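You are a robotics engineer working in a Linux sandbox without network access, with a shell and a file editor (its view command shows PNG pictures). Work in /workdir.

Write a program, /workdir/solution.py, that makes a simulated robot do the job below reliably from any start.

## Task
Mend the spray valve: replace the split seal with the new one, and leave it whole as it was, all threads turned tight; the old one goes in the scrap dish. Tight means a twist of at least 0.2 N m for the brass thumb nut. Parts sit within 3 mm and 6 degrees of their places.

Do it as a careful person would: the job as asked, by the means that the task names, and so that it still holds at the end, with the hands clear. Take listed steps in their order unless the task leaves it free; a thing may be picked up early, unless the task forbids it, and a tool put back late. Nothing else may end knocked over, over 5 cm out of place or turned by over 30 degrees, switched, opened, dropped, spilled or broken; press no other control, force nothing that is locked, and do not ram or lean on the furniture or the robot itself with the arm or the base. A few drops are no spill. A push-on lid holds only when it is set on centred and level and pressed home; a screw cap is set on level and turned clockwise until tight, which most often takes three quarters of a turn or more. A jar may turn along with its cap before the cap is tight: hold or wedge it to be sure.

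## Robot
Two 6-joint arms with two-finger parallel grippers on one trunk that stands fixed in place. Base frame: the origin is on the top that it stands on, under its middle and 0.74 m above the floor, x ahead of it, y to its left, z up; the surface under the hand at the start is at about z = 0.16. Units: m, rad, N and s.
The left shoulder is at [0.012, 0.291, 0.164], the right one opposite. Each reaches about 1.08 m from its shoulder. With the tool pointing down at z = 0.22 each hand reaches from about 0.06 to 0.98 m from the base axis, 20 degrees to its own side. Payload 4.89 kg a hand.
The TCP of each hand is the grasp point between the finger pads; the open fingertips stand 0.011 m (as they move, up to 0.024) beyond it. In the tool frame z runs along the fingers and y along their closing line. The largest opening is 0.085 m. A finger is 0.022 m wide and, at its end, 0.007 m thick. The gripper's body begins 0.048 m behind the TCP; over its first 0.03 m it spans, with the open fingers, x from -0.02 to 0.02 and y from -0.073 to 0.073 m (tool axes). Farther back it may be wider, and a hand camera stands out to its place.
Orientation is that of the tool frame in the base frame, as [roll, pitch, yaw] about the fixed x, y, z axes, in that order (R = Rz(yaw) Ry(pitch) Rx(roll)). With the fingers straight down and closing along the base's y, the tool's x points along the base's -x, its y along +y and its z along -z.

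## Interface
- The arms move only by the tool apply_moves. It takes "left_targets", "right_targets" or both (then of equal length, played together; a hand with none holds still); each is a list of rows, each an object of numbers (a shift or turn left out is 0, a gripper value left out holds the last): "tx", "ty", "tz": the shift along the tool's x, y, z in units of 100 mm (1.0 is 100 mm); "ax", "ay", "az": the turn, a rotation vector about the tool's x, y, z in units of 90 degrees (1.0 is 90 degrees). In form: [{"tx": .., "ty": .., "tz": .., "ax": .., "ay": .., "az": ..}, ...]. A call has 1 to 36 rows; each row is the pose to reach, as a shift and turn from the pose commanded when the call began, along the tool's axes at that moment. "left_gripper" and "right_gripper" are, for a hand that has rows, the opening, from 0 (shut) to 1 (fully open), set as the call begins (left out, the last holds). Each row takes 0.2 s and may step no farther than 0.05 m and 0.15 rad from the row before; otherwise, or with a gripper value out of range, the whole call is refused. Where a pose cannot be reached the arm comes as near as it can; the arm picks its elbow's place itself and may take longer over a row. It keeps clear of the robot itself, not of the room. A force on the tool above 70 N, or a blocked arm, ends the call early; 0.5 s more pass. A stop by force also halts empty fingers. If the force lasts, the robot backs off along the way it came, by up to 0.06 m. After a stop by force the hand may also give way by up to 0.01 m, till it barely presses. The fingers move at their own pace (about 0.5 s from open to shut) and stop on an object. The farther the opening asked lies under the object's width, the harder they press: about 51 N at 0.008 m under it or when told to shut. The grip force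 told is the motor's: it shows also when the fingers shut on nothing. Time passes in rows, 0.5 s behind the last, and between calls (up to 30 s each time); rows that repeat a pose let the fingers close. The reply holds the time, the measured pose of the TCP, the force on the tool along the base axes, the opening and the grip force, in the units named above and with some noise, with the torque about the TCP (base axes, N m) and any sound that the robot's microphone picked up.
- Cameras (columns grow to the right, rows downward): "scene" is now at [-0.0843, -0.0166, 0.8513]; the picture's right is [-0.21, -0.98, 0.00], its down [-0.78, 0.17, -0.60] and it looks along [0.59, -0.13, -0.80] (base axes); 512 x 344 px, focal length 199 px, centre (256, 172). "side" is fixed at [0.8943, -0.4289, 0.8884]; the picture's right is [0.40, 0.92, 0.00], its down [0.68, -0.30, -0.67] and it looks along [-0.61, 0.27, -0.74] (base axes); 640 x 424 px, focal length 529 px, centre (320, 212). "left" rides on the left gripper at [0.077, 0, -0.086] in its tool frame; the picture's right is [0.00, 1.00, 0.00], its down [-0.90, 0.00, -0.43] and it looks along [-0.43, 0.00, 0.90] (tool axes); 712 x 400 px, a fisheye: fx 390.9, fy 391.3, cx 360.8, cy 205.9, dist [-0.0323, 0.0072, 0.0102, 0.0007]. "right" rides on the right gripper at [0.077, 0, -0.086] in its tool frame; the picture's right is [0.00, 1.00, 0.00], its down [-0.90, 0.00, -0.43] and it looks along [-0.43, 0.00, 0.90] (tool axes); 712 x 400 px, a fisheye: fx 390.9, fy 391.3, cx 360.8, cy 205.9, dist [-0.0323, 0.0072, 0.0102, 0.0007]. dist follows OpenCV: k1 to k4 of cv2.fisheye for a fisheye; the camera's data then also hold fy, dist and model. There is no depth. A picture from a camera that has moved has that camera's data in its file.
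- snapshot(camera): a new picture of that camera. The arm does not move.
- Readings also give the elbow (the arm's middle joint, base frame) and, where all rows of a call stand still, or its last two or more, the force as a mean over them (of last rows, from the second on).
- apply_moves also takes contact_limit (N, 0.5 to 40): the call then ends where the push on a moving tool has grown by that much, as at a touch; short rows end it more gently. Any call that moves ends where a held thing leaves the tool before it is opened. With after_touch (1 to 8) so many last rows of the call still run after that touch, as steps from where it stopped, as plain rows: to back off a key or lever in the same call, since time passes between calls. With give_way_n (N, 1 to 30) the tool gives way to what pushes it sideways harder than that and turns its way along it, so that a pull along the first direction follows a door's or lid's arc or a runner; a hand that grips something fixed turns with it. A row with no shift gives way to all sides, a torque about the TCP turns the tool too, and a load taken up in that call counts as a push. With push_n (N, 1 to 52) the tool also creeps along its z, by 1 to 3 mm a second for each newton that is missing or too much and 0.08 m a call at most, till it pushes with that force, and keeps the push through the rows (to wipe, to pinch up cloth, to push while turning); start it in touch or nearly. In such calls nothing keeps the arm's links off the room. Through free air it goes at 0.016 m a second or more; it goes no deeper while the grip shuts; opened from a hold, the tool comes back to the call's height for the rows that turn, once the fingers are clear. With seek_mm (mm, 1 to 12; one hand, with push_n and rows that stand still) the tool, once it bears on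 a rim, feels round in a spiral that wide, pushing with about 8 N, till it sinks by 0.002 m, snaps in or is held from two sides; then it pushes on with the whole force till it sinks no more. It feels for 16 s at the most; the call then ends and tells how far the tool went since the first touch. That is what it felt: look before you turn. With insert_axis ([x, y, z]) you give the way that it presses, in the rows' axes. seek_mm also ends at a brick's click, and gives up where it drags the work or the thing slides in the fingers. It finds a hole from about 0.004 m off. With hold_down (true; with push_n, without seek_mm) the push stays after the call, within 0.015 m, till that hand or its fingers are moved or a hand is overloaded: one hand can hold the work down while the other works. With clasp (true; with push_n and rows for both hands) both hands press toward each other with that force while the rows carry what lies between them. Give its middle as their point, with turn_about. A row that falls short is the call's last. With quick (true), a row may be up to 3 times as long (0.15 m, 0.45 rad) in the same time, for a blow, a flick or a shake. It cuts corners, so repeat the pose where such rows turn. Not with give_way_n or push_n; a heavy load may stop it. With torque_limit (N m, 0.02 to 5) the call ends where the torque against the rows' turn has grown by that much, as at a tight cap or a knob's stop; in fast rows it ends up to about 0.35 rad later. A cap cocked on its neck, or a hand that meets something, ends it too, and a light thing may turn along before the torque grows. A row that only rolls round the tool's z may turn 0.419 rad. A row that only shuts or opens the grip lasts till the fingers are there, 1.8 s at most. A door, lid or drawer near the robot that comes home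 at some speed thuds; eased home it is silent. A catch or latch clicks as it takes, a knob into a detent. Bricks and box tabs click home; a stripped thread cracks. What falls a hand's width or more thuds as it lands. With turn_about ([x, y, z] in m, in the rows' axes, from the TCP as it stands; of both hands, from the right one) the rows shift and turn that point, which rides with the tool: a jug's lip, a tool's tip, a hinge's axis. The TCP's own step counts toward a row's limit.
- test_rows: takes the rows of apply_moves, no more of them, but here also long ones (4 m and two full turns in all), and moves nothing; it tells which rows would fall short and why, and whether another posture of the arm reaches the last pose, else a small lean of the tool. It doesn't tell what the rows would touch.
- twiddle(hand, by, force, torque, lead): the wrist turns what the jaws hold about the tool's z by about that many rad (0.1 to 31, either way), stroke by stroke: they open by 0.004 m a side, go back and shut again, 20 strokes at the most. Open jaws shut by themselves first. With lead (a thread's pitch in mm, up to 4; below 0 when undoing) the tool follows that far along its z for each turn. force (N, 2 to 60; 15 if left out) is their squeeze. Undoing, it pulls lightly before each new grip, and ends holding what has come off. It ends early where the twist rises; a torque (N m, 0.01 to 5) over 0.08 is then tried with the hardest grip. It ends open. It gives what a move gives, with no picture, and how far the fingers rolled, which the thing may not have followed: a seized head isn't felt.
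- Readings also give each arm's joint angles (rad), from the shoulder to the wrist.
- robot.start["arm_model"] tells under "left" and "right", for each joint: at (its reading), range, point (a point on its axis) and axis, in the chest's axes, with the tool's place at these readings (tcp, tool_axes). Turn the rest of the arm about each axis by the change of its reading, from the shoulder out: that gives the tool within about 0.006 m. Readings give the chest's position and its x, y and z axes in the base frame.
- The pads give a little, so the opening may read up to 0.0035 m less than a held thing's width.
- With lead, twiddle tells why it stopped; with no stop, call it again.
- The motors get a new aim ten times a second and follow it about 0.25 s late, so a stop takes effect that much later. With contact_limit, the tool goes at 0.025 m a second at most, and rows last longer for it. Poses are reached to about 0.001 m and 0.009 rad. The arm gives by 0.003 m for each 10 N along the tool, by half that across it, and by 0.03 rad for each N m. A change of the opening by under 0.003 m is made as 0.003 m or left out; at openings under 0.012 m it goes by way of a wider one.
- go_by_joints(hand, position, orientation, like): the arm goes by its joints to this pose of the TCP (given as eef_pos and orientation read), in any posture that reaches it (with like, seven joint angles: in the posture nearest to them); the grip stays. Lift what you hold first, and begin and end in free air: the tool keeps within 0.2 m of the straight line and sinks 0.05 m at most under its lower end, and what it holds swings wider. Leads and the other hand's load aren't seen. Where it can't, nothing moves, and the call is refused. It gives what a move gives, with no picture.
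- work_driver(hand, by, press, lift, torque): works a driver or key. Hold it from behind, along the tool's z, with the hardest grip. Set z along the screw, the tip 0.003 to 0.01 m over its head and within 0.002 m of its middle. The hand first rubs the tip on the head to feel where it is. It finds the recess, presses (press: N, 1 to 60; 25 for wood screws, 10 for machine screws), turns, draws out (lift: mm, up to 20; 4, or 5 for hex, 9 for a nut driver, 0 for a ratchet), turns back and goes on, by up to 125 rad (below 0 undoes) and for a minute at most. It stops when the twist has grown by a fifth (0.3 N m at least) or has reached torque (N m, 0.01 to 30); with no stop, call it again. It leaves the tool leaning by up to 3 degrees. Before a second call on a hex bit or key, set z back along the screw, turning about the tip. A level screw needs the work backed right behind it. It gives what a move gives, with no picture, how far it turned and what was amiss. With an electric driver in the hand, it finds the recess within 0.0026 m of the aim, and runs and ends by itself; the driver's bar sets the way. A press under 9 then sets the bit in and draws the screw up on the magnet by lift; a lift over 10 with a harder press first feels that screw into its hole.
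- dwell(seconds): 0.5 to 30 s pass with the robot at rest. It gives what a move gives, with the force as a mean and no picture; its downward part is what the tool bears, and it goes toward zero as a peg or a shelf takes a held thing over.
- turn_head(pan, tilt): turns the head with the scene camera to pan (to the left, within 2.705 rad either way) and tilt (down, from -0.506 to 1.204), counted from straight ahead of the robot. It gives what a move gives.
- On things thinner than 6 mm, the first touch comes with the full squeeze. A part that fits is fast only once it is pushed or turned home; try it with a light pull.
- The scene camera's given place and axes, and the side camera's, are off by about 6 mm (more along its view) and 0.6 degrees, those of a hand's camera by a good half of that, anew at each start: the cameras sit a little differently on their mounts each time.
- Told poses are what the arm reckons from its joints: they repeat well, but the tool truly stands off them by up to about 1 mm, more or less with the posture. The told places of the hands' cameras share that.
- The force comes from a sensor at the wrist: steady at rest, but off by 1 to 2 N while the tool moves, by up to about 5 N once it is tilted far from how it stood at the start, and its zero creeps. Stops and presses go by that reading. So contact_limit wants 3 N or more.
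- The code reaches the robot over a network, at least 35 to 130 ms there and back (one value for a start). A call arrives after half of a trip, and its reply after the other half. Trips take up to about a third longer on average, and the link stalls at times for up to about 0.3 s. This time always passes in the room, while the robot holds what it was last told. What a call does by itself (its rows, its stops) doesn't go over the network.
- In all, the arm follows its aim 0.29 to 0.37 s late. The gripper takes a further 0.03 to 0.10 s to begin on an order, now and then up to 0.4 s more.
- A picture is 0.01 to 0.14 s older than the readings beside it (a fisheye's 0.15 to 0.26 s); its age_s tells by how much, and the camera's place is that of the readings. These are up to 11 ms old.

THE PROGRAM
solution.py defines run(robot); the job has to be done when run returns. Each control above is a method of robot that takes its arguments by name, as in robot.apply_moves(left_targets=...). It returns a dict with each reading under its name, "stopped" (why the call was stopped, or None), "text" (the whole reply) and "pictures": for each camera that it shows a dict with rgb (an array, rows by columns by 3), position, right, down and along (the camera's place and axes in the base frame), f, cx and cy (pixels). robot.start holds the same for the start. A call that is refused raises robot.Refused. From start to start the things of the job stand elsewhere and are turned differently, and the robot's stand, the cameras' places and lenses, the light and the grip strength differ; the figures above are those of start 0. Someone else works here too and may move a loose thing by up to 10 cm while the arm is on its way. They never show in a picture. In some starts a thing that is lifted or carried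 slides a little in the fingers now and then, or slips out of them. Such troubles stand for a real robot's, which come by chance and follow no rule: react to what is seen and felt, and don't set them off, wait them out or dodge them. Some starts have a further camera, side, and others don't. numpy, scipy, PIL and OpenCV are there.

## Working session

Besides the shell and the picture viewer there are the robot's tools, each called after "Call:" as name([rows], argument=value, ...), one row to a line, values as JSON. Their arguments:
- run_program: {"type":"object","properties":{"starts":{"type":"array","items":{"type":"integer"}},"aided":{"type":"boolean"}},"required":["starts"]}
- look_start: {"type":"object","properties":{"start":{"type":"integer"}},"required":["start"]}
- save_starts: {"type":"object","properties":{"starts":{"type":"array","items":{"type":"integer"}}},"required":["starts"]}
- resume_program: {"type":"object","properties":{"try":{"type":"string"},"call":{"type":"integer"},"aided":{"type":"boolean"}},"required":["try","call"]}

Start 0 reads:
t: 0.0
left_eef_pos: [0.553, 0.0932, 0.2949]
left_orientation: [3.142, 0.002, 3.141]
left_contact_force: [0.1, -0.3, -0.1]
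left_wrist_torque: [0.05, 0.02, 0.0]
left_grip_width: 0.0852
left_grip_force: 0.0
left_joint angles: [0.356, 0.204, 0.0, 1.478, 1.682, 1.571, 0.356]
left_elbow: [0.1379, 0.383, 0.58]
right_eef_pos: [0.5824, -0.5519, 0.3559]
right_orientation: [3.14, 0.001, 3.141]
right_contact_force: [0.2, 0.1, 0.2]
right_wrist_torque: [0.0, 0.03, 0.0]
right_grip_width: 0.0852
right_grip_force: 0.0
right_joint angles: [-0.499, 0.07, 0.0, 1.475, 1.546, 1.567, -0.501]
right_elbow: [0.089, -0.4277, 0.588]
chest position: [-0.0002, 0.0, 0.1641]
chest axes: [[1.0, -0.0002, 0.0], [0.0002, 1.0, 0.0], [0.0, 0.0, 1.0]]
head pan, tilt: [-0.216, 0.927]
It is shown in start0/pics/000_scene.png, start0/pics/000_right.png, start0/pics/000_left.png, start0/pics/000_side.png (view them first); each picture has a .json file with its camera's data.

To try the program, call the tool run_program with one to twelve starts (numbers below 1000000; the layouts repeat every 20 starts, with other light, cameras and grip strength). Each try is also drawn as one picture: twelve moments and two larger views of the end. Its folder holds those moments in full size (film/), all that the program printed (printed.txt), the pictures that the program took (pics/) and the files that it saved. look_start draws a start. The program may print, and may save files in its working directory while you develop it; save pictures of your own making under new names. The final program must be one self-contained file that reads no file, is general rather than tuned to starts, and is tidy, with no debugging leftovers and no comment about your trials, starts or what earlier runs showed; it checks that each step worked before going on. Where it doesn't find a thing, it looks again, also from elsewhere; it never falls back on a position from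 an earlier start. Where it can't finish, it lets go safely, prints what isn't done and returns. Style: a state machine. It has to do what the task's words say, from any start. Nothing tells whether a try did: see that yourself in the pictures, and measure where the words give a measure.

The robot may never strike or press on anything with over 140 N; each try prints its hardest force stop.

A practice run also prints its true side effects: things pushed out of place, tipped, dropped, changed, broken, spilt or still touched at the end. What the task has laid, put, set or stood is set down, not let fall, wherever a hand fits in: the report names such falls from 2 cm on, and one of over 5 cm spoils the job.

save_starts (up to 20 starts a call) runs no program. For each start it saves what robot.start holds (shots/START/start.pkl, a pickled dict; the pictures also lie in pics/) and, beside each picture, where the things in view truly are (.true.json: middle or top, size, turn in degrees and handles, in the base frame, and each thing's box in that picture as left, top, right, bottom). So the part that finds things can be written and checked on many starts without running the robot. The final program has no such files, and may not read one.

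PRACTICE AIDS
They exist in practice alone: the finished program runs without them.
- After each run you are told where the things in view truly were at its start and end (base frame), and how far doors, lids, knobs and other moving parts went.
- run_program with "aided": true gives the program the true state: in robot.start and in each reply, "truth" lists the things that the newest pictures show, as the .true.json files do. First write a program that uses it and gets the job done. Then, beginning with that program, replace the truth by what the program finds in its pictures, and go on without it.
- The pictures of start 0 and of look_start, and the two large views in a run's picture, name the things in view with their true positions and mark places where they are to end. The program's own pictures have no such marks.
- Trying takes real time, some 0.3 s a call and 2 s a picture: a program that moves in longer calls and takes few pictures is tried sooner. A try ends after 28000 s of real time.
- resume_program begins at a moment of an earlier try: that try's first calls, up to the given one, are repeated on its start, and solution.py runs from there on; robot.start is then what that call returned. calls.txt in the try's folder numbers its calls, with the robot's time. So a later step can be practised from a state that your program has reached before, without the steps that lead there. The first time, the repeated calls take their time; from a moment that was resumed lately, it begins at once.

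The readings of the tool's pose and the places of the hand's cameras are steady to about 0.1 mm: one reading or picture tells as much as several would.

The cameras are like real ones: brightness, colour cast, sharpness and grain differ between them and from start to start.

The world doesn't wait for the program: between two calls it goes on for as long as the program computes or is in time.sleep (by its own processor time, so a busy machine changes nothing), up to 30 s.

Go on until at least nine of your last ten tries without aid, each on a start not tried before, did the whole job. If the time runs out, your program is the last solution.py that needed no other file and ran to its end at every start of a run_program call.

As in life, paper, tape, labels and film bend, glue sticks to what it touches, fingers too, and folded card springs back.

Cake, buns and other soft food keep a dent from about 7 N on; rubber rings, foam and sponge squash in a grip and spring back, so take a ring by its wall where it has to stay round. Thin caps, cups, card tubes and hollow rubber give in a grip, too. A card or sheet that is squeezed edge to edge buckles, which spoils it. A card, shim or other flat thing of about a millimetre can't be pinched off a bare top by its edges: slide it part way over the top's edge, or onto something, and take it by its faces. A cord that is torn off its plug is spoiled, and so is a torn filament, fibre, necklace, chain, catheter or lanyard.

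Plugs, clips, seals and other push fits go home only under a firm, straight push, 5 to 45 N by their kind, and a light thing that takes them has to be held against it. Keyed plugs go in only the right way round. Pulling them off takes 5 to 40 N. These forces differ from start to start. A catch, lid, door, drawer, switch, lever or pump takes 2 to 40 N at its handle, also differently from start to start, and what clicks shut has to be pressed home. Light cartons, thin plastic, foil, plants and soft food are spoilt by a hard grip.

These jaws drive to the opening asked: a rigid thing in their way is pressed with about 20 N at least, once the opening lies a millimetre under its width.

```bash
cd /workdir; ls -laR . | head -50; cat start0/pics/*.json; nproc; free -g; python3 -c "import cv2, scipy, numpy, sys; print(cv2.__version__, scipy.__version__, numpy.__version__, sys.version)"; pip list 2>/dev/null
```

```text
.:
total 16
drwxr-xr-x  4 agent agent 4096 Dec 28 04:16 .
drwxr-xr-x 22 root  root  4096 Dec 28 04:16 ..
drwxr-xr-x  2 agent agent 4096 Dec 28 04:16 pics
drwxr-xr-x  3 agent agent 4096 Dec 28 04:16 start0

./pics:
total 8
drwxr-xr-x 2 agent agent 4096 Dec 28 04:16 .
drwxr-xr-x 4 agent agent 4096 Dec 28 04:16 ..

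./start0:
total 12
drwxr-xr-x 3 agent agent 4096 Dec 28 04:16 .
drwxr-xr-x 4 agent agent 4096 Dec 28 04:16 ..
drwxr-xr-x 2 agent agent 4096 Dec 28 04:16 pics

./start0/pics:
total 1412
drwxr-xr-x 2 agent agent   4096 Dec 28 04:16 .
drwxr-xr-x 3 agent agent   4096 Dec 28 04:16 ..
-rw-r--r-- 1 agent agent    271 Jan  1  1970 000_left.json
-rw-r--r-- 1 agent agent 443510 Jan  1  1970 000_left.png
-rw-r--r-- 1 agent agent    271 Jan  1  1970 000_right.json
-rw-r--r-- 1 agent agent 300888 Jan  1  1970 000_right.png
-rw-r--r-- 1 agent agent    201 Jan  1  1970 000_scene.json
-rw-r--r-- 1 agent agent 282129 Jan  1  1970 000_scene.png
-rw-r--r-- 1 agent agent    197 Jan  1  1970 000_side.json
-rw-r--r-- 1 agent agent 388925 Jan  1  1970 000_side.png
{"position": [0.4765, 0.0941, 0.381], "right": [0.0002, 1.0, -0.0007], "down": [0.9032, 0.0001, 0.4293], "along": [0.4293, -0.0007, -0.9032], "f": 390.9, "cx": 360.8, "cy": 205.9, "fy": 391.3, "dist": [-0.0323, 0.0072, 0.0102, 0.0007], "model": "fisheye", "age_s": 0.248}{"position": [0.5054, -0.5517, 0.4421], "right": [-0.0004, 1.0, 0.002], "down": [0.9027, -0.0005, 0.4303], "along": [0.4303, 0.002, -0.9027], "f": 390.9, "cx": 360.8, "cy": 205.9, "fy": 391.3, "dist": [-0.0323, 0.0072, 0.0102, 0.0007], "model": "fisheye", "age_s": 0.212}{"position": [-0.0843, -0.0166, 0.8513], "right": [-0.2144, -0.9767, 0.0], "down": [-0.7813, 0.1715, -0.6002], "along": [0.5862, -0.1287, -0.7999], "f": 198.8, "cx": 256.0, "cy": 172.0, "age_s": 0.069}{"position": [0.8943, -0.4289, 0.8884], "right": [0.4028, 0.9153, 0.0], "down": [0.6819, -0.3001, -0.6671], "along": [-0.6106, 0.2687, -0.745], "f": 528.7, "cx": 320.0, "cy": 212.0, "age_s": 0.064}2
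               total        used        free      shared  buff/cache   available
Mem:               3           0           3           0           0           3
Swap:              0           0           0
4.12.0 1.16.1 2.3.5 3.13.15 (main, Aug  5 2026, 12:25:43) [GCC 15.3.0]
```

View /workdir/start0/pics/000_scene.png

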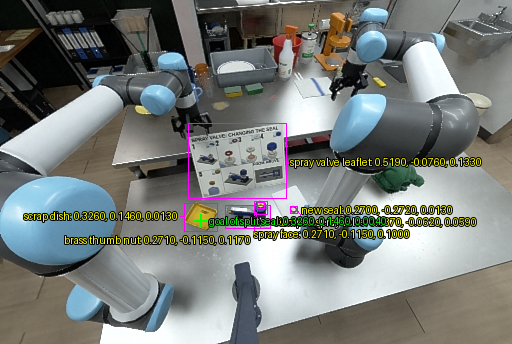

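View /workdir/start0/pics/000_left.png

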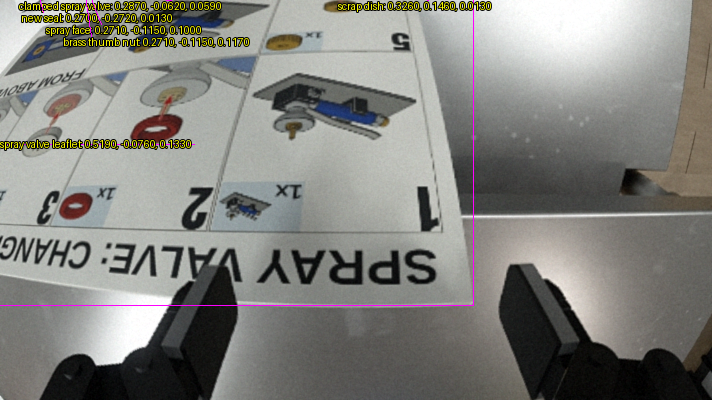

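View /workdir/start0/pics/000_right.png

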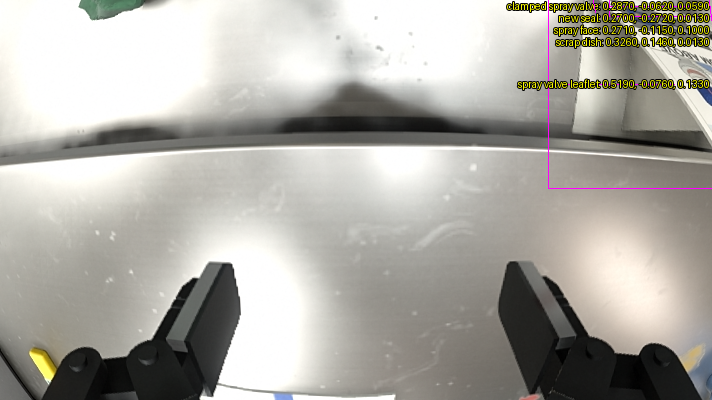

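View /workdir/start0/pics/000_side.png

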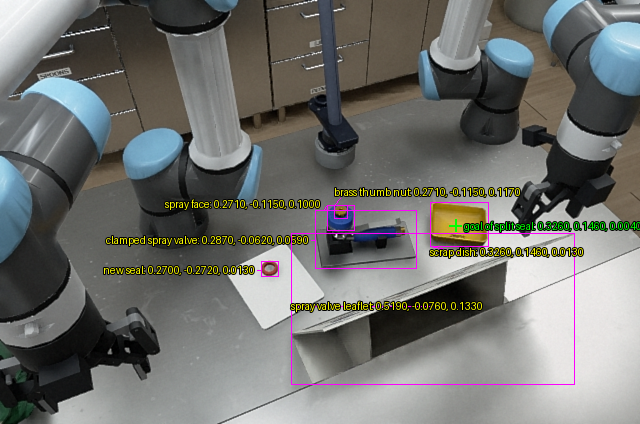

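Call:
save_starts(starts=[0,1,2,3,4,5,6,7,8,9,10,11,12,13,14,15,16,17,18,19])

```text
shots/0: start.pkl, pics/000_scene.true.json, pics/000_right.true.json, pics/000_left.true.json, pics/000_side.true.json
shots/1: start.pkl, pics/000_scene.true.json, pics/000_right.true.json, pics/000_left.true.json, pics/000_side.true.json
shots/2: start.pkl, pics/000_scene.true.json, pics/000_right.true.json, pics/000_left.true.json, pics/000_side.true.json
shots/3: start.pkl, pics/000_scene.true.json, pics/000_right.true.json, pics/000_left.true.json, pics/000_side.true.json
shots/4: start.pkl, pics/000_scene.true.json, pics/000_right.true.json, pics/000_left.true.json, pics/000_side.true.json
shots/5: start.pkl, pics/000_scene.true.json, pics/000_right.true.json, pics/000_left.true.json, pics/000_side.true.json
shots/6: start.pkl, pics/000_scene.true.json, pics/000_right.true.json, pics/000_left.true.json, pics/000_side.true.json
shots/7: start.pkl, pics/000_scene.true.json, pics/000_right.true.json, pics/000_left.true.json, pics/000_side.true.json
shots/8: start.pkl, pics/000_scene.true.json, pics/000_right.true.json, pics/000_left.true.json, pics/000_side.true.json
shots/9: start.pkl, pics/000_scene.true.json, pics/000_right.true.json, pics/000_left.true.json, pics/000_side.true.json
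shots/10: start.pkl, pics/000_scene.true.json, pics/000_right.true.json, pics/000_left.true.json, pics/000_side.true.json
shots/11: start.pkl, pics/000_scene.true.json, pics/000_right.true.json, pics/000_left.true.json, pics/000_side.true.json
shots/12: start.pkl, pics/000_scene.true.json, pics/000_right.true.json, pics/000_left.true.json, pics/000_side.true.json
shots/13: start.pkl, pics/000_scene.true.json, pics/000_right.true.json, pics/000_left.true.json, pics/000_side.true.json
shots/14: start.pkl, pics/000_scene.true.json, pics/000_right.true.json, pics/000_left.true.json, pics/000_side.true.json
shots/15: start.pkl, pics/000_scene.true.json, pics/000_right.true.json, pics/000_left.true.json, pics/000_side.true.json
shots/16: start.pkl, pics/000_scene.true.json, pics/000_right.true.json, pics/000_left.true.json, pics/000_side.true.json
shots/17: start.pkl, pics/000_scene.true.json, pics/000_right.true.json, pics/000_left.true.json, pics/000_side.true.json
shots/18: start.pkl, pics/000_scene.true.json, pics/000_right.true.json, pics/000_left.true.json, pics/000_side.true.json
shots/19: start.pkl, pics/000_scene.true.json, pics/000_right.true.json, pics/000_left.true.json, pics/000_side.true.json
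```

```bash
cd /workdir; ls shots/0 shots/0/pics; cat shots/0/pics/000_side.true.json; echo; python3 -c "
import pickle
d=pickle.load(open('shots/0/start.pkl','rb'))
for k,v in d.items():
    if k=='pictures':
        for c,p in v.items(): print(c,{a:(b if a!='rgb' else b.shape) for a,b in p.items()})
    else: print(k,':',v)
"
```

```text
shots/0:
pics
start.pkl

shots/0/pics:
000_left.json
000_left.png
000_left.true.json
000_right.json
000_right.png
000_right.true.json
000_scene.json
000_scene.png
000_scene.true.json
000_side.json
000_side.png
000_side.true.json
{"time_s": 0.0, "things": [{"name": "clamped spray valve", "centre": [0.287, -0.062, 0.059], "size": [0.2, 0.1, 0.118], "yaw": -106.0, "tilt": 0, "foot_top_z": [0.0, 0.119], "box": [315, 210, 416, 268]}, {"name": "new seal", "centre": [0.27, -0.272, 0.013], "size": [0.035, 0.033, 0.009], "yaw": 149.0, "tilt": 0, "foot_top_z": [0.008, 0.017], "box": [261, 261, 278, 276]}, {"name": "spray face", "centre": [0.271, -0.115, 0.1], "size": [0.052, 0.052, 0.02], "yaw": -106.0, "tilt": 0, "foot_top_z": [0.09, 0.111], "box": [327, 205, 354, 230]}, {"name": "brass thumb nut", "centre": [0.271, -0.115, 0.117], "size": [0.026, 0.025, 0.012], "yaw": -106.0, "tilt": 0, "foot_top_z": [0.111, 0.123], "box": [334, 205, 347, 218]}, {"name": "spv scrap", "top": [0.326, 0.146, 0.004], "size": [0.108, 0.088], "yaw": -123.0}, {"name": "spray valve leaflet", "centre": [0.519, -0.076, 0.133], "size": [0.42, 0.193, 0.265], "yaw": -90.0, "tilt": 0, "foot_top_z": [0.0, 0.265], "box": [291, 233, 574, 384]}, {"name": "scrap dish", "centre": [0.326, 0.146, 0.013], "size": [0.12, 0.1, 0.025], "yaw": -123.0, "tilt": 0, "foot_top_z": [0.0, 0.025], "box": [430, 202, 488, 246]}]}
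stopped : None
text : t: 0.0
left_eef_pos: [0.553, 0.0932, 0.2949]
left_orientation: [3.142, 0.002, 3.141]
left_contact_force: [0.1, -0.3, -0.1]
left_wrist_torque: [0.05, 0.02, 0.0]
left_grip_width: 0.0852
left_grip_force: 0.0
left_joint angles: [0.356, 0.204, 0.0, 1.478, 1.682, 1.571, 0.356]
left_elbow: [0.1379, 0.383, 0.58]
right_eef_pos: [0.5824, -0.5519, 0.3559]
right_orientation: [3.14, 0.001, 3.141]
right_contact_force: [0.2, 0.1, 0.2]
right_wrist_torque: [0.0, 0.03, 0.0]
right_grip_width: 0.0852
right_grip_force: 0.0
right_joint angles: [-0.499, 0.07, 0.0, 1.475, 1.546, 1.567, -0.501]
right_elbow: [0.089, -0.4277, 0.588]
chest position: [-0.0002, 0.0, 0.1641]
chest axes: [[1.0, -0.0002, 0.0], [0.0002, 1.0, 0.0], [0.0, 0.0, 1.0]]
head pan, tilt: [-0.216, 0.927]
t : 0.0
left_eef_pos : [0.553, 0.0932, 0.2949]
left_orientation : [3.142, 0.002, 3.141]
left_contact_force : [0.1, -0.3, -0.1]
left_wrist_torque : [0.05, 0.02, 0.0]
left_grip_width : 0.0852
left_grip_force : 0.0
left_joint angles : [0.356, 0.204, 0.0, 1.478, 1.682, 1.571, 0.356]
left_elbow : [0.1379, 0.383, 0.58]
right_eef_pos : [0.5824, -0.5519, 0.3559]
right_orientation : [3.14, 0.001, 3.141]
right_contact_force : [0.2, 0.1, 0.2]
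right_wrist_torque : [0.0, 0.03, 0.0]
right_grip_width : 0.0852
right_grip_force : 0.0
right_joint angles : [-0.499, 0.07, 0.0, 1.475, 1.546, 1.567, -0.501]
right_elbow : [0.089, -0.4277, 0.588]
chest position : [-0.0002, 0.0, 0.1641]
chest axes : [[1.0, -0.0002, 0.0], [0.0002, 1.0, 0.0], [0.0, 0.0, 1.0]]
head pan, tilt : [-0.216, 0.927]
scene {'position': array([-0.0843, -0.0166,  0.8513]), 'right': array([-0.2144, -0.9767,  0.    ]), 'down': array([-0.7813,  0.1715, -0.6002]), 'along': array([ 0.5862, -0.1287, -0.7999]), 'f': 198.8, 'cx': 256.0, 'cy': 172.0, 'age_s': 0.069, 'rgb': (344, 512, 3)}
right {'position': array([ 0.5054, -0.5517,  0.4421]), 'right': array([-4.e-04,  1.e+00,  2.e-03]), 'down': array([ 9.027e-01, -5.000e-04,  4.303e-01]), 'along': array([ 0.4303,  0.002 , -0.9027]), 'f': 390.9, 'cx': 360.8, 'cy': 205.9, 'fy': 391.3, 'dist': array([-0.0323,  0.0072,  0.0102,  0.0007]), 'model': 'fisheye', 'age_s': 0.212, 'rgb': (400, 712, 3)}
left {'position': array([0.4765, 0.0941, 0.381 ]), 'right': array([ 2.e-04,  1.e+00, -7.e-04]), 'down': array([9.032e-01, 1.000e-04, 4.293e-01]), 'along': array([ 4.293e-01, -7.000e-04, -9.032e-01]), 'f': 390.9, 'cx': 360.8, 'cy': 205.9, 'fy': 391.3, 'dist': array([-0.0323,  0.0072,  0.0102,  0.0007]), 'model': 'fisheye', 'age_s': 0.248, 'rgb': (400, 712, 3)}
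side {'position': array([ 0.8943, -0.4289,  0.8884]), 'right': array([0.4028, 0.9153, 0.    ]), 'down': array([ 0.6819, -0.3001, -0.6671]), 'along': array([-0.6106,  0.2687, -0.745 ]), 'f': 528.7, 'cx': 320.0, 'cy': 212.0, 'age_s': 0.064, 'rgb': (424, 640, 3)}
arm_model : {'left': {'at': [0.35622, 0.20403, 0.00017, 1.47777, 1.68302, 1.57027, 0.35605], 'range': [[-2.96706, 2.96706], [-1.65806, 1.95477], [0.0, 0.0], [0.03491, 2.86234], [-1.15192, 4.76475], [-2.96706, 2.96706], [-3.05433, 3.05433]], 'point': [[0.06, 0.42, 0.0], [0.0119, 0.2907, 0.0], [0.0119, 0.2907, 0.0], [0.1383, 0.3834, 0.4162], [0.5034, 0.2475, 0.3728], [0.4591, 0.1285, 0.3728], [0.5529, 0.0935, 0.2729]], 'axis': [[0.0, 0.0, -1.0], [0.3488, 0.9372, 0.0], [0.0, 0.0, 0.0], [0.3488, 0.9372, 0.0], [-0.3488, -0.9372, 0.0], [0.9372, -0.3488, 0.0012], [-0.0009, 0.0008, 1.0]], 'slides': [False, False, False, False, False, False, False], 'tcp': [0.553, 0.0934, 0.1309], 'tool_axes': [[-1.0, 0.0002, -0.0009], [0.0002, 1.0, -0.0008], [0.0009, -0.0008, -1.0]]}, 'right': {'at': [-0.50004, 0.06999, 0.0, 1.47533, 1.54619, 1.568, -0.50039], 'range': [[-2.96706, 2.96706], [-1.65806, 1.95477], [0.0, 0.0], [0.03491, 2.86234], [-1.15192, 4.76475], [-2.96706, 2.96706], [-3.05433, 3.05433]], 'point': [[0.06, -0.42, 0.0], [0.1262, -0.2989, 0.0], [0.1262, -0.2989, 0.0], [0.0894, -0.4281, 0.424], [0.4334, -0.616, 0.434], [0.4942, -0.5045, 0.434], [0.5822, -0.5523, 0.334]], 'axis': [[0.0, 0.0, 1.0], [0.4794, 0.8776, 0.0], [0.0, 0.0, 0.0], [0.4794, 0.8776, 0.0], [-0.4794, -0.8776, 0.0], [-0.8776, 0.4794, -0.0009], [0.0021, 0.0021, -1.0]], 'slides': [False, False, False, False, False, False, False], 'tcp': [0.5825, -0.552, 0.192], 'tool_axes': [[-1.0, -0.0005, -0.0021], [-0.0005, 1.0, 0.0021], [0.0021, 0.0021, -1.0]]}}
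```

```bash
cd /workdir; cat > summ.py <<'E'
import pickle, json, glob, numpy as np
for s in range(20):
    d=pickle.load(open(f'shots/{s}/start.pkl','rb'))
    T={}
    for f in glob.glob(f'shots/{s}/pics/*.true.json'):
        for t in json.load(open(f))['things']: T[t['name']]=t
    print('---',s,list(d['pictures']),'L',d['left_eef_pos'],d['left_orientation'],'R',d['right_eef_pos'],d['right_orientation'],d['chest position'],d['head pan, tilt'])
    print('   sh', d['arm_model']['left']['point'][0], d['arm_model']['right']['point'][0], 'scene cam', d['pictures']['scene']['position'], d['pictures']['scene']['f'], d['pictures']['scene']['rgb'].shape, d['pictures']['left']['f'], d['pictures']['left']['rgb'].shape)
    for n in sorted(T):
        t=T[n]
        if n=='spv scrap': continue
        print('   ',n,t.get('centre',t.get('top')),t['size'],t['yaw'],t.get('foot_top_z'))
E
python3 summ.py
```

```text
--- 0 ['scene', 'right', 'left', 'side'] L [0.553, 0.0932, 0.2949] [3.142, 0.002, 3.141] R [0.5824, -0.5519, 0.3559] [3.14, 0.001, 3.141] [-0.0002, 0.0, 0.1641] [-0.216, 0.927]
   sh [0.06, 0.42, 0.0] [0.06, -0.42, 0.0] scene cam [-0.0843 -0.0166  0.8513] 198.8 (344, 512, 3) 390.9 (400, 712, 3)
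    brass thumb nut [0.271, -0.115, 0.117] [0.026, 0.025, 0.012] -106.0 [0.111, 0.123]
    clamped spray valve [0.287, -0.062, 0.059] [0.2, 0.1, 0.118] -106.0 [0.0, 0.119]
    new seal [0.27, -0.272, 0.013] [0.035, 0.033, 0.009] 149.0 [0.008, 0.017]
    scrap dish [0.326, 0.146, 0.013] [0.12, 0.1, 0.025] -123.0 [0.0, 0.025]
    spray face [0.271, -0.115, 0.1] [0.052, 0.052, 0.02] -106.0 [0.09, 0.111]
    spray valve leaflet [0.519, -0.076, 0.133] [0.42, 0.193, 0.265] -90.0 [0.0, 0.265]
--- 1 ['scene', 'right', 'left', 'side'] L [0.5564, 0.07, 0.3542] [-3.141, 0.0, -3.142] R [0.576, -0.5424, 0.3082] [3.142, 0.0, -3.142] [-0.0002, 0.0002, 0.1641] [0.176, 1.058]
   sh [0.06, 0.42, 0.0] [0.06, -0.42, 0.0] scene cam [-0.0923  0.0121  0.8418] 198.8 (344, 512, 3) 390.9 (400, 712, 3)
    brass thumb nut [0.185, -0.097, 0.117] [0.026, 0.025, 0.012] -130.0 [0.111, 0.123]
    clamped spray valve [0.22, -0.055, 0.059] [0.2, 0.1, 0.118] -130.0 [0.0, 0.119]Traceback (most recent call last):
  File "/workdir/summ.py", line 12, in <module>
    print('   ',n,t.get('centre',t.get('top')),t['size'],t['yaw'],t.get('foot_top_z'))
                                               ~^^^^^^^^
KeyError: 'size'
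```

```bash
cd /workdir; sed -i "s/t\['size'\],t\['yaw'\]/t.get('size'),t.get('yaw')/" summ.py; python3 summ.py; cat shots/1/pics/000_side.true.json
```

```text
--- 0 ['scene', 'right', 'left', 'side'] L [0.553, 0.0932, 0.2949] [3.142, 0.002, 3.141] R [0.5824, -0.5519, 0.3559] [3.14, 0.001, 3.141] [-0.0002, 0.0, 0.1641] [-0.216, 0.927]
   sh [0.06, 0.42, 0.0] [0.06, -0.42, 0.0] scene cam [-0.0843 -0.0166  0.8513] 198.8 (344, 512, 3) 390.9 (400, 712, 3)
    brass thumb nut [0.271, -0.115, 0.117] [0.026, 0.025, 0.012] -106.0 [0.111, 0.123]
    clamped spray valve [0.287, -0.062, 0.059] [0.2, 0.1, 0.118] -106.0 [0.0, 0.119]
    new seal [0.27, -0.272, 0.013] [0.035, 0.033, 0.009] 149.0 [0.008, 0.017]
    scrap dish [0.326, 0.146, 0.013] [0.12, 0.1, 0.025] -123.0 [0.0, 0.025]
    spray face [0.271, -0.115, 0.1] [0.052, 0.052, 0.02] -106.0 [0.09, 0.111]
    spray valve leaflet [0.519, -0.076, 0.133] [0.42, 0.193, 0.265] -90.0 [0.0, 0.265]
--- 1 ['scene', 'right', 'left', 'side'] L [0.5564, 0.07, 0.3542] [-3.141, 0.0, -3.142] R [0.576, -0.5424, 0.3082] [3.142, 0.0, -3.142] [-0.0002, 0.0002, 0.1641] [0.176, 1.058]
   sh [0.06, 0.42, 0.0] [0.06, -0.42, 0.0] scene cam [-0.0923  0.0121  0.8418] 198.8 (344, 512, 3) 390.9 (400, 712, 3)
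    brass thumb nut [0.185, -0.097, 0.117] [0.026, 0.025, 0.012] -130.0 [0.111, 0.123]
    clamped spray valve [0.22, -0.055, 0.059] [0.2, 0.1, 0.118] -130.0 [0.0, 0.119]
    green t-shirt [0.392, -0.828, 0.044] None None None
    new seal [0.366, -0.24, 0.013] [0.035, 0.033, 0.009] 90.0 [0.008, 0.017]
    scrap dish [0.318, 0.152, 0.013] [0.12, 0.1, 0.025] -85.0 [0.0, 0.025]
    spray face [0.185, -0.097, 0.1] [0.052, 0.052, 0.02] -130.0 [0.09, 0.111]
    spray valve leaflet [0.574, -0.093, 0.133] [0.42, 0.193, 0.265] -83.0 [0.0, 0.265]
--- 2 ['scene', 'right', 'left', 'side'] L [0.4732, 0.0365, 0.3879] [-3.141, 0.0, -3.141] R [0.4701, -0.4574, 0.2855] [3.142, 0.0, -3.141] [0.0, 0.0, 0.1641] [-0.14, 1.117]
   sh [0.06, 0.42, 0.0] [0.06, -0.42, 0.0] scene cam [-0.0961 -0.009   0.8378] 194.8 (344, 512, 3) 390.9 (400, 712, 3)
    brass thumb nut [0.304, -0.141, 0.117] [0.026, 0.025, 0.012] -68.0 [0.111, 0.123]
    clamped spray valve [0.283, -0.09, 0.059] [0.2, 0.1, 0.118] -68.0 [0.0, 0.119]
    new seal [0.296, -0.354, 0.013] [0.035, 0.033, 0.009] -87.0 [0.008, 0.017]
    spares board [0.286, -0.312, 0.004] [0.14, 0.16, 0.008] -87.0 [0.0, 0.008]
    spray face [0.304, -0.141, 0.1] [0.052, 0.052, 0.02] -68.0 [0.09, 0.111]
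    spray valve leaflet [0.519, -0.137, 0.133] [0.42, 0.193, 0.265] -85.0 [0.0, 0.265]
--- 3 ['scene', 'right', 'left', 'side'] L [0.5424, 0.1439, 0.3059] [-3.141, 0.0, -3.142] R [0.5262, -0.348, 0.3064] [-3.142, -0.002, -3.142] [0.0001, -0.0002, 0.1639] [-0.122, 1.063]
   sh [0.06, 0.42, 0.0] [0.06, -0.42, 0.0] scene cam [-0.092  -0.0083  0.8414] 212.2 (344, 512, 3) 390.9 (400, 712, 3)
    brass thumb nut [0.318, -0.071, 0.117] [0.026, 0.025, 0.012] -124.0 [0.111, 0.123]
    clamped spray valve [0.349, -0.026, 0.059] [0.2, 0.1, 0.118] -124.0 [0.0, 0.119]
    new seal [0.353, -0.235, 0.013] [0.035, 0.033, 0.009] -26.0 [0.008, 0.017]
    scrap dish [0.339, 0.228, 0.013] [0.12, 0.1, 0.025] -104.0 [0.0, 0.025]
    spares board [0.334, -0.238, 0.004] [0.14, 0.16, 0.008] -87.0 [0.0, 0.008]
    spray face [0.318, -0.071, 0.1] [0.052, 0.052, 0.02] -124.0 [0.09, 0.111]
    spray valve leaflet [0.573, -0.049, 0.133] [0.42, 0.193, 0.265] -87.0 [0.0, 0.265]
--- 4 ['scene', 'right', 'left', 'side'] L [0.5607, 0.0166, 0.3683] [3.141, 0.0, -3.141] R [0.4625, -0.5159, 0.3522] [-3.14, 0.002, 3.141] [0.0, -0.0001, 0.1641] [-0.248, 1.047]
   sh [0.06, 0.42, 0.0] [0.06, -0.42, 0.0] scene cam [-0.0925 -0.0171  0.8426] 204.6 (344, 512, 3) 390.9 (400, 712, 3)
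    brass thumb nut [0.214, -0.129, 0.117] [0.026, 0.025, 0.012] -109.0 [0.111, 0.123]
    clamped spray valve [0.232, -0.077, 0.059] [0.2, 0.1, 0.118] -109.0 [0.0, 0.119]
    green t-shirt [0.392, -0.828, 0.044] None None None
    new seal [0.283, -0.312, 0.013] [0.035, 0.033, 0.009] 100.0 [0.008, 0.017]
    scrap dish [0.346, 0.133, 0.013] [0.12, 0.1, 0.025] -109.0 [0.0, 0.025]
    spares board [0.34, -0.3, 0.004] [0.14, 0.16, 0.008] -90.0 [0.0, 0.008]
    spray face [0.214, -0.129, 0.1] [0.052, 0.052, 0.02] -109.0 [0.09, 0.111]
    spray valve leaflet [0.552, -0.105, 0.133] [0.42, 0.193, 0.265] -93.0 [0.0, 0.265]
--- 5 ['scene', 'right', 'left', 'side'] L [0.5374, 0.1595, 0.3581] [-3.14, 0.0, -3.14] R [0.561, -0.3086, 0.2885] [-3.141, 0.0, -3.141] [-0.0, 0.0002, 0.164] [-0.002, 1.127]
   sh [0.06, 0.42, 0.0] [0.06, -0.42, 0.0] scene cam [-9.620e-02 -1.000e-04  8.372e-01] 263.1 (344, 512, 3) 390.9 (400, 712, 3)
    brass thumb nut [0.292, -0.027, 0.117] [0.026, 0.025, 0.012] -93.0 [0.111, 0.123]
    clamped spray valve [0.294, 0.028, 0.059] [0.2, 0.1, 0.118] -93.0 [0.0, 0.119]
    new seal [0.256, -0.233, 0.013] [0.035, 0.033, 0.009] -95.0 [0.008, 0.017]
    spares board [0.288, -0.197, 0.004] [0.14, 0.16, 0.008] -89.0 [0.0, 0.008]
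    spray face [0.292, -0.027, 0.1] [0.052, 0.052, 0.02] -93.0 [0.09, 0.111]
    spray valve leaflet [0.516, -0.086, 0.133] [0.42, 0.193, 0.265] -85.0 [0.0, 0.265]
--- 6 ['scene', 'right', 'left', 'side'] L [0.4703, 0.0661, 0.388] [3.142, 0.002, -3.141] R [0.4957, -0.2626, 0.3467] [-3.14, 0.0, -3.141] [0.0001, 0.0, 0.1639] [-0.005, 1.052]
   sh [0.06, 0.42, 0.0] [0.06, -0.42, 0.0] scene cam [-9.080e-02 -4.000e-04  8.421e-01] 196.3 (344, 512, 3) 390.9 (400, 712, 3)
    brass thumb nut [0.37, -0.092, 0.117] [0.026, 0.025, 0.012] -71.0 [0.111, 0.123]
    clamped spray valve [0.352, -0.04, 0.059] [0.2, 0.1, 0.118] -71.0 [0.0, 0.119]
    new seal [0.261, -0.266, 0.013] [0.035, 0.033, 0.009] 174.0 [0.008, 0.017]
    scrap dish [0.325, 0.224, 0.013] [0.12, 0.1, 0.025] -50.0 [0.0, 0.025]
    spares board [0.34, -0.25, 0.004] [0.14, 0.16, 0.008] -90.0 [0.0, 0.008]
    spray face [0.37, -0.092, 0.1] [0.052, 0.052, 0.02] -71.0 [0.09, 0.111]
    spray valve leaflet [0.572, -0.14, 0.133] [0.42, 0.193, 0.265] -89.0 [0.0, 0.265]
--- 7 ['scene', 'right', 'left', 'side'] L [0.5203, 0.2097, 0.2884] [3.142, 0.0, 3.14] R [0.5162, -0.22, 0.3793] [-3.142, 0.0, -3.141] [-0.0001, -0.0001, 0.1642] [0.0, 1.189]
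   sh [0.06, 0.42, 0.0] [0.06, -0.42, 0.0] scene cam [-0.101  -0.      0.8335] 200.6 (344, 512, 3) 390.9 (400, 712, 3)
    brass thumb nut [0.186, -0.033, 0.117] [0.026, 0.025, 0.012] -112.0 [0.111, 0.123]
    clamped spray valve [0.206, 0.018, 0.059] [0.2, 0.1, 0.118] -112.0 [0.0, 0.119]
    new seal [0.323, -0.146, 0.013] [0.035, 0.033, 0.009] -63.0 [0.008, 0.017]
    scrap dish [0.327, 0.273, 0.013] [0.12, 0.1, 0.025] -79.0 [0.0, 0.025]
    spares board [0.333, -0.187, 0.004] [0.14, 0.16, 0.008] -92.0 [0.0, 0.008]
    spray face [0.186, -0.033, 0.1] [0.052, 0.052, 0.02] -112.0 [0.09, 0.111]
    spray valve leaflet [0.544, -0.091, 0.133] [0.42, 0.193, 0.265] -90.0 [0.0, 0.265]
--- 8 ['scene', 'right', 'left', 'side'] L [0.4715, -0.0501, 0.2945] [3.141, 0.0, -3.141] R [0.4146, -0.4438, 0.3264] [-3.141, 0.0, 3.141] [-0.0001, 0.0001, 0.164] [-0.37, 1.213]
   sh [0.06, 0.42, 0.0] [0.06, -0.42, 0.0] scene cam [-0.1069 -0.0206  0.832 ] 239.1 (344, 512, 3) 390.9 (400, 712, 3)
    brass thumb nut [0.127, -0.129, 0.117] [0.026, 0.025, 0.012] -142.0 [0.111, 0.123]
    clamped spray valve [0.171, -0.095, 0.059] [0.2, 0.1, 0.118] -142.0 [0.0, 0.119]
    new seal [0.199, -0.323, 0.013] [0.035, 0.033, 0.009] -143.0 [0.008, 0.017]
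    scrap dish [0.207, 0.103, 0.013] [0.12, 0.1, 0.025] -86.0 [0.0, 0.025]
    spares board [0.251, -0.297, 0.004] [0.14, 0.16, 0.008] -92.0 [0.0, 0.008]
    spray face [0.127, -0.129, 0.1] [0.052, 0.052, 0.02] -142.0 [0.09, 0.111]
    spray valve leaflet [0.464, -0.15, 0.133] [0.42, 0.193, 0.265] -89.0 [0.0, 0.265]
--- 9 ['scene', 'right', 'left', 'side'] L [0.5586, 0.0471, 0.3636] [-3.142, -0.002, -3.142] R [0.5595, -0.4082, 0.3823] [3.141, -0.002, -3.141] [-0.0, -0.0, 0.164] [-0.084, 1.11]
   sh [0.06, 0.42, 0.0] [0.06, -0.42, 0.0] scene cam [-0.0952 -0.0055  0.8383] 236.8 (344, 512, 3) 390.9 (400, 712, 3)
    brass thumb nut [0.316, -0.115, 0.117] [0.026, 0.025, 0.012] -85.0 [0.111, 0.123]
    clamped spray valve [0.311, -0.06, 0.059] [0.2, 0.1, 0.118] -85.0 [0.0, 0.119]
    new seal [0.235, -0.363, 0.013] [0.035, 0.033, 0.009] 90.0 [0.008, 0.017]
    spray face [0.316, -0.115, 0.1] [0.052, 0.052, 0.02] -85.0 [0.09, 0.111]
    spray valve leaflet [0.514, -0.049, 0.133] [0.42, 0.193, 0.265] -88.0 [0.0, 0.265]
--- 10 ['scene', 'right', 'left', 'side'] L [0.5241, 0.1985, 0.3329] [3.142, -0.002, 3.14] R [0.589, -0.2402, 0.3571] [3.141, 0.0, 3.141] [-0.0, 0.0001, 0.1639] [0.45, 0.993]
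   sh [0.06, 0.42, 0.0] [0.06, -0.42, 0.0] scene cam [-0.094   0.0319  0.8464] 204.0 (344, 512, 3) 390.9 (400, 712, 3)
    brass thumb nut [0.283, -0.019, 0.117] [0.026, 0.025, 0.012] -120.0 [0.111, 0.123]
    clamped spray valve [0.311, 0.028, 0.059] [0.2, 0.1, 0.118] -120.0 [0.0, 0.119]
    new seal [0.303, -0.229, 0.013] [0.035, 0.033, 0.009] -162.0 [0.008, 0.017]
    scrap dish [0.357, 0.254, 0.013] [0.12, 0.1, 0.025] -70.0 [0.0, 0.025]
    spray face [0.283, -0.019, 0.1] [0.052, 0.052, 0.02] -120.0 [0.09, 0.111]
    spray valve leaflet [0.555, 0.066, 0.133] [0.42, 0.193, 0.265] -86.0 [0.0, 0.265]
--- 11 ['scene', 'right', 'left', 'side'] L [0.5501, 0.2957, 0.3406] [-3.141, 0.0, 3.14] R [0.5377, -0.1607, 0.3283] [-3.139, 0.005, 3.142] [-0.0002, 0.0, 0.1641] [0.091, 1.159]
   sh [0.06, 0.42, 0.0] [0.06, -0.42, 0.0] scene cam [-0.099   0.0056  0.8352] 230.0 (344, 512, 3) 390.9 (400, 712, 3)
    brass thumb nut [0.196, -0.026, 0.117] [0.026, 0.025, 0.012] -128.0 [0.111, 0.123]
    clamped spray valve [0.23, 0.017, 0.059] [0.2, 0.1, 0.118] -128.0 [0.0, 0.119]
    new seal [0.287, -0.139, 0.013] [0.035, 0.033, 0.009] 69.0 [0.008, 0.017]
    scrap dish [0.36, 0.253, 0.013] [0.12, 0.1, 0.025] -78.0 [0.0, 0.025]
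    spares board [0.312, -0.208, 0.004] [0.14, 0.16, 0.008] -112.0 [0.0, 0.008]
    spray face [0.196, -0.026, 0.1] [0.052, 0.052, 0.02] -128.0 [0.09, 0.111]
    spray valve leaflet [0.543, -0.114, 0.133] [0.42, 0.193, 0.265] -92.0 [0.0, 0.265]
--- 12 ['scene', 'right', 'left', 'side'] L [0.5393, 0.1543, 0.3111] [3.142, -0.002, 3.14] R [0.5219, -0.2057, 0.3862] [-3.141, 0.0, -3.142] [-0.0, -0.0001, 0.164] [0.044, 1.103]
   sh [0.06, 0.42, 0.0] [0.06, -0.42, 0.0] scene cam [-0.0946  0.0029  0.8387] 239.9 (344, 512, 3) 390.9 (400, 712, 3)
    brass thumb nut [0.263, -0.041, 0.117] [0.026, 0.025, 0.012] -122.0 [0.111, 0.123]
    clamped spray valve [0.293, 0.006, 0.059] [0.2, 0.1, 0.118] -122.0 [0.0, 0.119]
    new seal [0.257, -0.249, 0.013] [0.035, 0.033, 0.009] -172.0 [0.008, 0.017]
    scrap dish [0.312, 0.238, 0.013] [0.12, 0.1, 0.025] -129.0 [0.0, 0.025]
    spares board [0.311, -0.222, 0.004] [0.14, 0.16, 0.008] -104.0 [0.0, 0.008]
    spray face [0.263, -0.041, 0.1] [0.052, 0.052, 0.02] -122.0 [0.09, 0.111]
    spray valve leaflet [0.528, 0.063, 0.133] [0.42, 0.193, 0.265] -89.0 [0.0, 0.265]
--- 13 ['scene', 'right', 'left', 'side'] L [0.54, 0.1526, 0.305] [3.142, -0.002, 3.141] R [0.5899, -0.2713, 0.3176] [3.142, 0.0, 3.136] [-0.0001, 0.0, 0.1641] [-0.12, 1.194]
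   sh [0.06, 0.42, 0.0] [0.06, -0.42, 0.0] scene cam [-0.1019 -0.0071  0.8331] 220.2 (344, 512, 3) 390.9 (400, 712, 3)
    brass thumb nut [0.237, -0.061, 0.117] [0.026, 0.025, 0.012] -54.0 [0.111, 0.123]
    clamped spray valve [0.205, -0.016, 0.059] [0.2, 0.1, 0.118] -54.0 [0.0, 0.119]
    new seal [0.304, -0.2, 0.013] [0.035, 0.033, 0.009] -174.0 [0.008, 0.017]
    scrap dish [0.334, 0.226, 0.013] [0.12, 0.1, 0.025] -99.0 [0.0, 0.025]
    spares board [0.325, -0.25, 0.004] [0.14, 0.16, 0.008] -79.0 [0.0, 0.008]
    spray face [0.237, -0.061, 0.1] [0.052, 0.052, 0.02] -54.0 [0.09, 0.111]
    spray valve leaflet [0.556, -0.164, 0.133] [0.42, 0.193, 0.265] -94.0 [0.0, 0.265]
--- 14 ['scene', 'right', 'left', 'side'] L [0.5576, 0.0551, 0.3718] [3.141, -0.002, -3.142] R [0.4651, -0.4452, 0.2948] [3.14, 0.0, 3.141] [-0.0001, -0.0002, 0.1639] [-0.017, 1.133]
   sh [0.06, 0.42, 0.0] [0.06, -0.42, 0.0] scene cam [-0.0967 -0.0011  0.8369] 203.1 (344, 512, 3) 390.9 (400, 712, 3)
    brass thumb nut [0.281, -0.097, 0.117] [0.026, 0.025, 0.012] -68.0 [0.111, 0.123]
    clamped spray valve [0.261, -0.046, 0.059] [0.2, 0.1, 0.118] -68.0 [0.0, 0.119]
    green t-shirt [0.392, -0.777, 0.044] None None None
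    new seal [0.289, -0.286, 0.013] [0.035, 0.033, 0.009] 138.0 [0.008, 0.017]
    scrap dish [0.37, 0.144, 0.013] [0.12, 0.1, 0.025] -88.0 [0.0, 0.025]
    spares board [0.321, -0.258, 0.004] [0.14, 0.16, 0.008] -87.0 [0.0, 0.008]
    spray face [0.281, -0.097, 0.1] [0.052, 0.052, 0.02] -68.0 [0.09, 0.111]
    spray valve leaflet [0.566, -0.024, 0.133] [0.42, 0.193, 0.265] -84.0 [0.0, 0.265]
--- 15 ['scene', 'right', 'left', 'side'] L [0.5585, 0.3417, 0.3611] [-3.141, 0.0, -3.14] R [0.5337, -0.1717, 0.3102] [3.14, 0.0, -3.142] [0.0, -0.0002, 0.164] [0.131, 1.082]
   sh [0.06, 0.42, 0.0] [0.06, -0.42, 0.0] scene cam [-0.0934  0.0088  0.8402] 211.0 (344, 512, 3) 390.9 (400, 712, 3)
    brass thumb nut [0.339, -0.018, 0.117] [0.026, 0.025, 0.012] -76.0 [0.111, 0.123]
    clamped spray valve [0.325, 0.035, 0.059] [0.2, 0.1, 0.118] -76.0 [0.0, 0.119]
    new seal [0.339, -0.121, 0.01] [0.035, 0.033, 0.009] 115.0 [-0.002, 0.023]
    scrap dish [0.339, 0.268, 0.013] [0.12, 0.1, 0.025] -81.0 [0.0, 0.025]
    spares board [0.312, -0.195, 0.004] [0.14, 0.16, 0.008] -97.0 [0.0, 0.008]
    spray face [0.339, -0.018, 0.1] [0.052, 0.052, 0.02] -76.0 [0.09, 0.111]
    spray valve leaflet [0.554, -0.033, 0.133] [0.42, 0.193, 0.265] -91.0 [0.0, 0.265]
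--- 16 ['scene', 'right', 'left', 'side'] L [0.4963, 0.2616, 0.3519] [3.141, 0.002, 3.14] R [0.5352, -0.1683, 0.371] [3.142, 0.0, 3.142] [0.0001, -0.0, 0.1641] [0.302, 1.138]
   sh [0.06, 0.42, 0.0] [0.06, -0.42, 0.0] scene cam [-0.0999  0.0188  0.8365] 255.0 (344, 512, 3) 390.9 (400, 712, 3)
    brass thumb nut [0.24, 0.007, 0.117] [0.026, 0.025, 0.012] -45.0 [0.111, 0.123]
    clamped spray valve [0.201, 0.046, 0.059] [0.2, 0.1, 0.118] -45.0 [0.0, 0.119]
    new seal [0.362, -0.154, 0.013] [0.035, 0.033, 0.009] 94.0 [0.008, 0.017]
    scrap dish [0.364, 0.269, 0.013] [0.12, 0.1, 0.025] -89.0 [0.0, 0.025]
    spares board [0.347, -0.194, 0.004] [0.14, 0.16, 0.008] -77.0 [0.0, 0.008]
    spray face [0.24, 0.007, 0.1] [0.052, 0.052, 0.02] -45.0 [0.09, 0.111]
    spray valve leaflet [0.563, -0.107, 0.133] [0.42, 0.193, 0.265] -89.0 [0.0, 0.265]
--- 17 ['scene', 'right', 'left', 'side'] L [0.6398, 0.0992, 0.28] [-3.141, 0.0, 3.141] R [0.5193, -0.3783, 0.31] [-3.138, 0.0, -3.142] [-0.0, 0.0, 0.1639] [0.016, 1.154]
   sh [0.06, 0.42, 0.0] [0.06, -0.42, 0.0] scene cam [-0.0984  0.0011  0.8355] 260.7 (344, 512, 3) 390.9 (400, 712, 3)
    brass thumb nut [0.185, -0.068, 0.117] [0.026, 0.025, 0.012] -102.0 [0.111, 0.123]
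    clamped spray valve [0.196, -0.014, 0.059] [0.2, 0.1, 0.118] -102.0 [0.0, 0.119]
    new seal [0.3, -0.281, 0.013] [0.035, 0.033, 0.009] 110.0 [0.008, 0.017]
    scrap dish [0.372, 0.2, 0.013] [0.12, 0.1, 0.025] -114.0 [0.0, 0.025]
    spares board [0.352, -0.264, 0.004] [0.14, 0.16, 0.008] -93.0 [0.0, 0.008]
    spray face [0.185, -0.068, 0.1] [0.052, 0.052, 0.02] -102.0 [0.09, 0.111]
    spray valve leaflet [0.568, -0.124, 0.133] [0.42, 0.193, 0.265] -93.0 [0.0, 0.265]
--- 18 ['scene', 'right', 'left', 'side'] L [0.5597, 0.0386, 0.339] [3.14, 0.0, -3.141] R [0.4572, -0.4399, 0.2807] [3.141, 0.0, -3.142] [-0.0001, 0.0001, 0.164] [-0.267, 1.183]
   sh [0.06, 0.42, 0.0] [0.06, -0.42, 0.0] scene cam [-0.1028 -0.0157  0.8337] 197.3 (344, 512, 3) 390.9 (400, 712, 3)
    brass thumb nut [0.167, -0.108, 0.117] [0.026, 0.025, 0.012] -121.0 [0.111, 0.123]
    clamped spray valve [0.196, -0.061, 0.059] [0.2, 0.1, 0.118] -121.0 [0.0, 0.119]
    new seal [0.24, -0.342, 0.013] [0.035, 0.033, 0.009] 145.0 [0.008, 0.017]
    scrap dish [0.31, 0.155, 0.013] [0.12, 0.1, 0.025] -92.0 [0.0, 0.025]
    spares board [0.287, -0.286, 0.004] [0.14, 0.16, 0.008] -86.0 [0.0, 0.008]
    spray face [0.167, -0.108, 0.1] [0.052, 0.052, 0.02] -121.0 [0.09, 0.111]
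    spray valve leaflet [0.507, -0.085, 0.133] [0.42, 0.193, 0.265] -95.0 [0.0, 0.265]
--- 19 ['scene', 'right', 'left', 'side'] L [0.5523, 0.0964, 0.3324] [-3.141, -0.002, -3.141] R [0.5152, -0.4119, 0.2936] [-3.141, 0.0, -3.141] [-0.0001, 0.0001, 0.1639] [-0.009, 1.082]
   sh [0.06, 0.42, 0.0] [0.06, -0.42, 0.0] scene cam [-9.290e-02 -6.000e-04  8.402e-01] 211.0 (344, 512, 3) 390.9 (400, 712, 3)
    brass thumb nut [0.254, -0.092, 0.117] [0.026, 0.025, 0.012] -74.0 [0.111, 0.123]
    clamped spray valve [0.238, -0.039, 0.059] [0.2, 0.1, 0.118] -74.0 [0.0, 0.119]
    new seal [0.386, -0.251, 0.013] [0.035, 0.033, 0.009] -162.0 [0.008, 0.017]
    scrap dish [0.364, 0.193, 0.013] [0.12, 0.1, 0.025] -86.0 [0.0, 0.025]
    spares board [0.342, -0.254, 0.004] [0.14, 0.16, 0.008] -88.0 [0.0, 0.008]
    spray face [0.254, -0.092, 0.1] [0.052, 0.052, 0.02] -74.0 [0.09, 0.111]
    spray valve leaflet [0.56, -0.151, 0.133] [0.42, 0.193, 0.265] -91.0 [0.0, 0.265]
{"time_s": 0.0, "things": [{"name": "clamped spray valve", "centre": [0.22, -0.055, 0.059], "size": [0.2, 0.1, 0.118], "yaw": -130.0, "tilt": 0, "foot_top_z": [0.0, 0.119], "box": [268, 208, 370, 262]}, {"name": "new seal", "centre": [0.366, -0.24, 0.013], "size": [0.035, 0.033, 0.009], "yaw": 90.0, "tilt": 0, "foot_top_z": [0.008, 0.017], "box": [271, 314, 292, 332]}, {"name": "spray face", "centre": [0.185, -0.097, 0.1], "size": [0.052, 0.052, 0.02], "yaw": -130.0, "tilt": 0, "foot_top_z": [0.09, 0.111], "box": [279, 193, 306, 216]}, {"name": "brass thumb nut", "centre": [0.185, -0.097, 0.117], "size": [0.026, 0.025, 0.012], "yaw": -130.0, "tilt": 0, "foot_top_z": [0.111, 0.123], "box": [285, 191, 299, 203]}, {"name": "spv scrap", "top": [0.318, 0.152, 0.004], "size": [0.108, 0.088], "yaw": -85.0}, {"name": "spray valve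 leaflet", "centre": [0.574, -0.093, 0.133], "size": [0.42, 0.193, 0.265], "yaw": -83.0, "tilt": 0, "foot_top_z": [0.0, 0.265], "box": [290, 196, 570, 424]}, {"name": "green t-shirt", "centre": [0.392, -0.828, 0.044], "corners": [[0.476, -0.929, 0.002], [0.455, -0.752, 0.061], [0.301, -0.756, 0.003], [0.327, -0.975, 0.007]], "top_z": 0.144, "own_corners": [[0.297, -0.837, 0.005], [0.402, -0.808, 0.002], [0.311, -0.957, 0.012], [0.322, -0.768, 0.001]], "lies_open": 0.12, "neck": [0.503, -0.86, 0.005]}, {"name": "scrap dish", "centre": [0.318, 0.152, 0.013], "size": [0.12, 0.1, 0.025], "yaw": -85.0, "tilt": 0, "foot_top_z": [0.0, 0.025], "box": [394, 204, 464, 252]}]}
```

```bash
cd /workdir; cat > mont.py <<'E'
import sys, cv2, numpy as np
def montage(files, out, cols=3, scale=1.0, crop=None, labels=True):
    ims=[]
    for f in files:
        im=cv2.imread(f)
        if crop: im=im[crop[1]:crop[3],crop[0]:crop[2]]
        if scale!=1: im=cv2.resize(im,None,fx=scale,fy=scale,interpolation=cv2.INTER_CUBIC if scale>1 else cv2.INTER_AREA)
        im=im.copy()
        if labels: cv2.putText(im,f[-34:],(3,12),0,0.4,(0,255,255),1)
        ims.append(im)
    h=max(i.shape[0] for i in ims); w=max(i.shape[1] for i in ims)
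    rows=(len(ims)+cols-1)//cols
    M=np.zeros((rows*h,cols*w,3),np.uint8)
    for k,i in enumerate(ims):
        M[k//cols*h:k//cols*h+i.shape[0],k%cols*w:k%cols*w+i.shape[1]]=i
    cv2.imwrite(out,M)
if __name__=='__main__':
    out=sys.argv[1]; cols=int(sys.argv[2]); scale=float(sys.argv[3])
    montage(sys.argv[4:],out,cols,scale)
E
mkdir -p v; python3 mont.py v/a.png 3 1 shots/{0,1,2,3,4,5,6,7,8}/pics/000_scene.png;  python3 mont.py v/b.png 3 0.8 shots/{1,2,5,8,15,16}/pics/000_side.png
```

```text
(no output)
```

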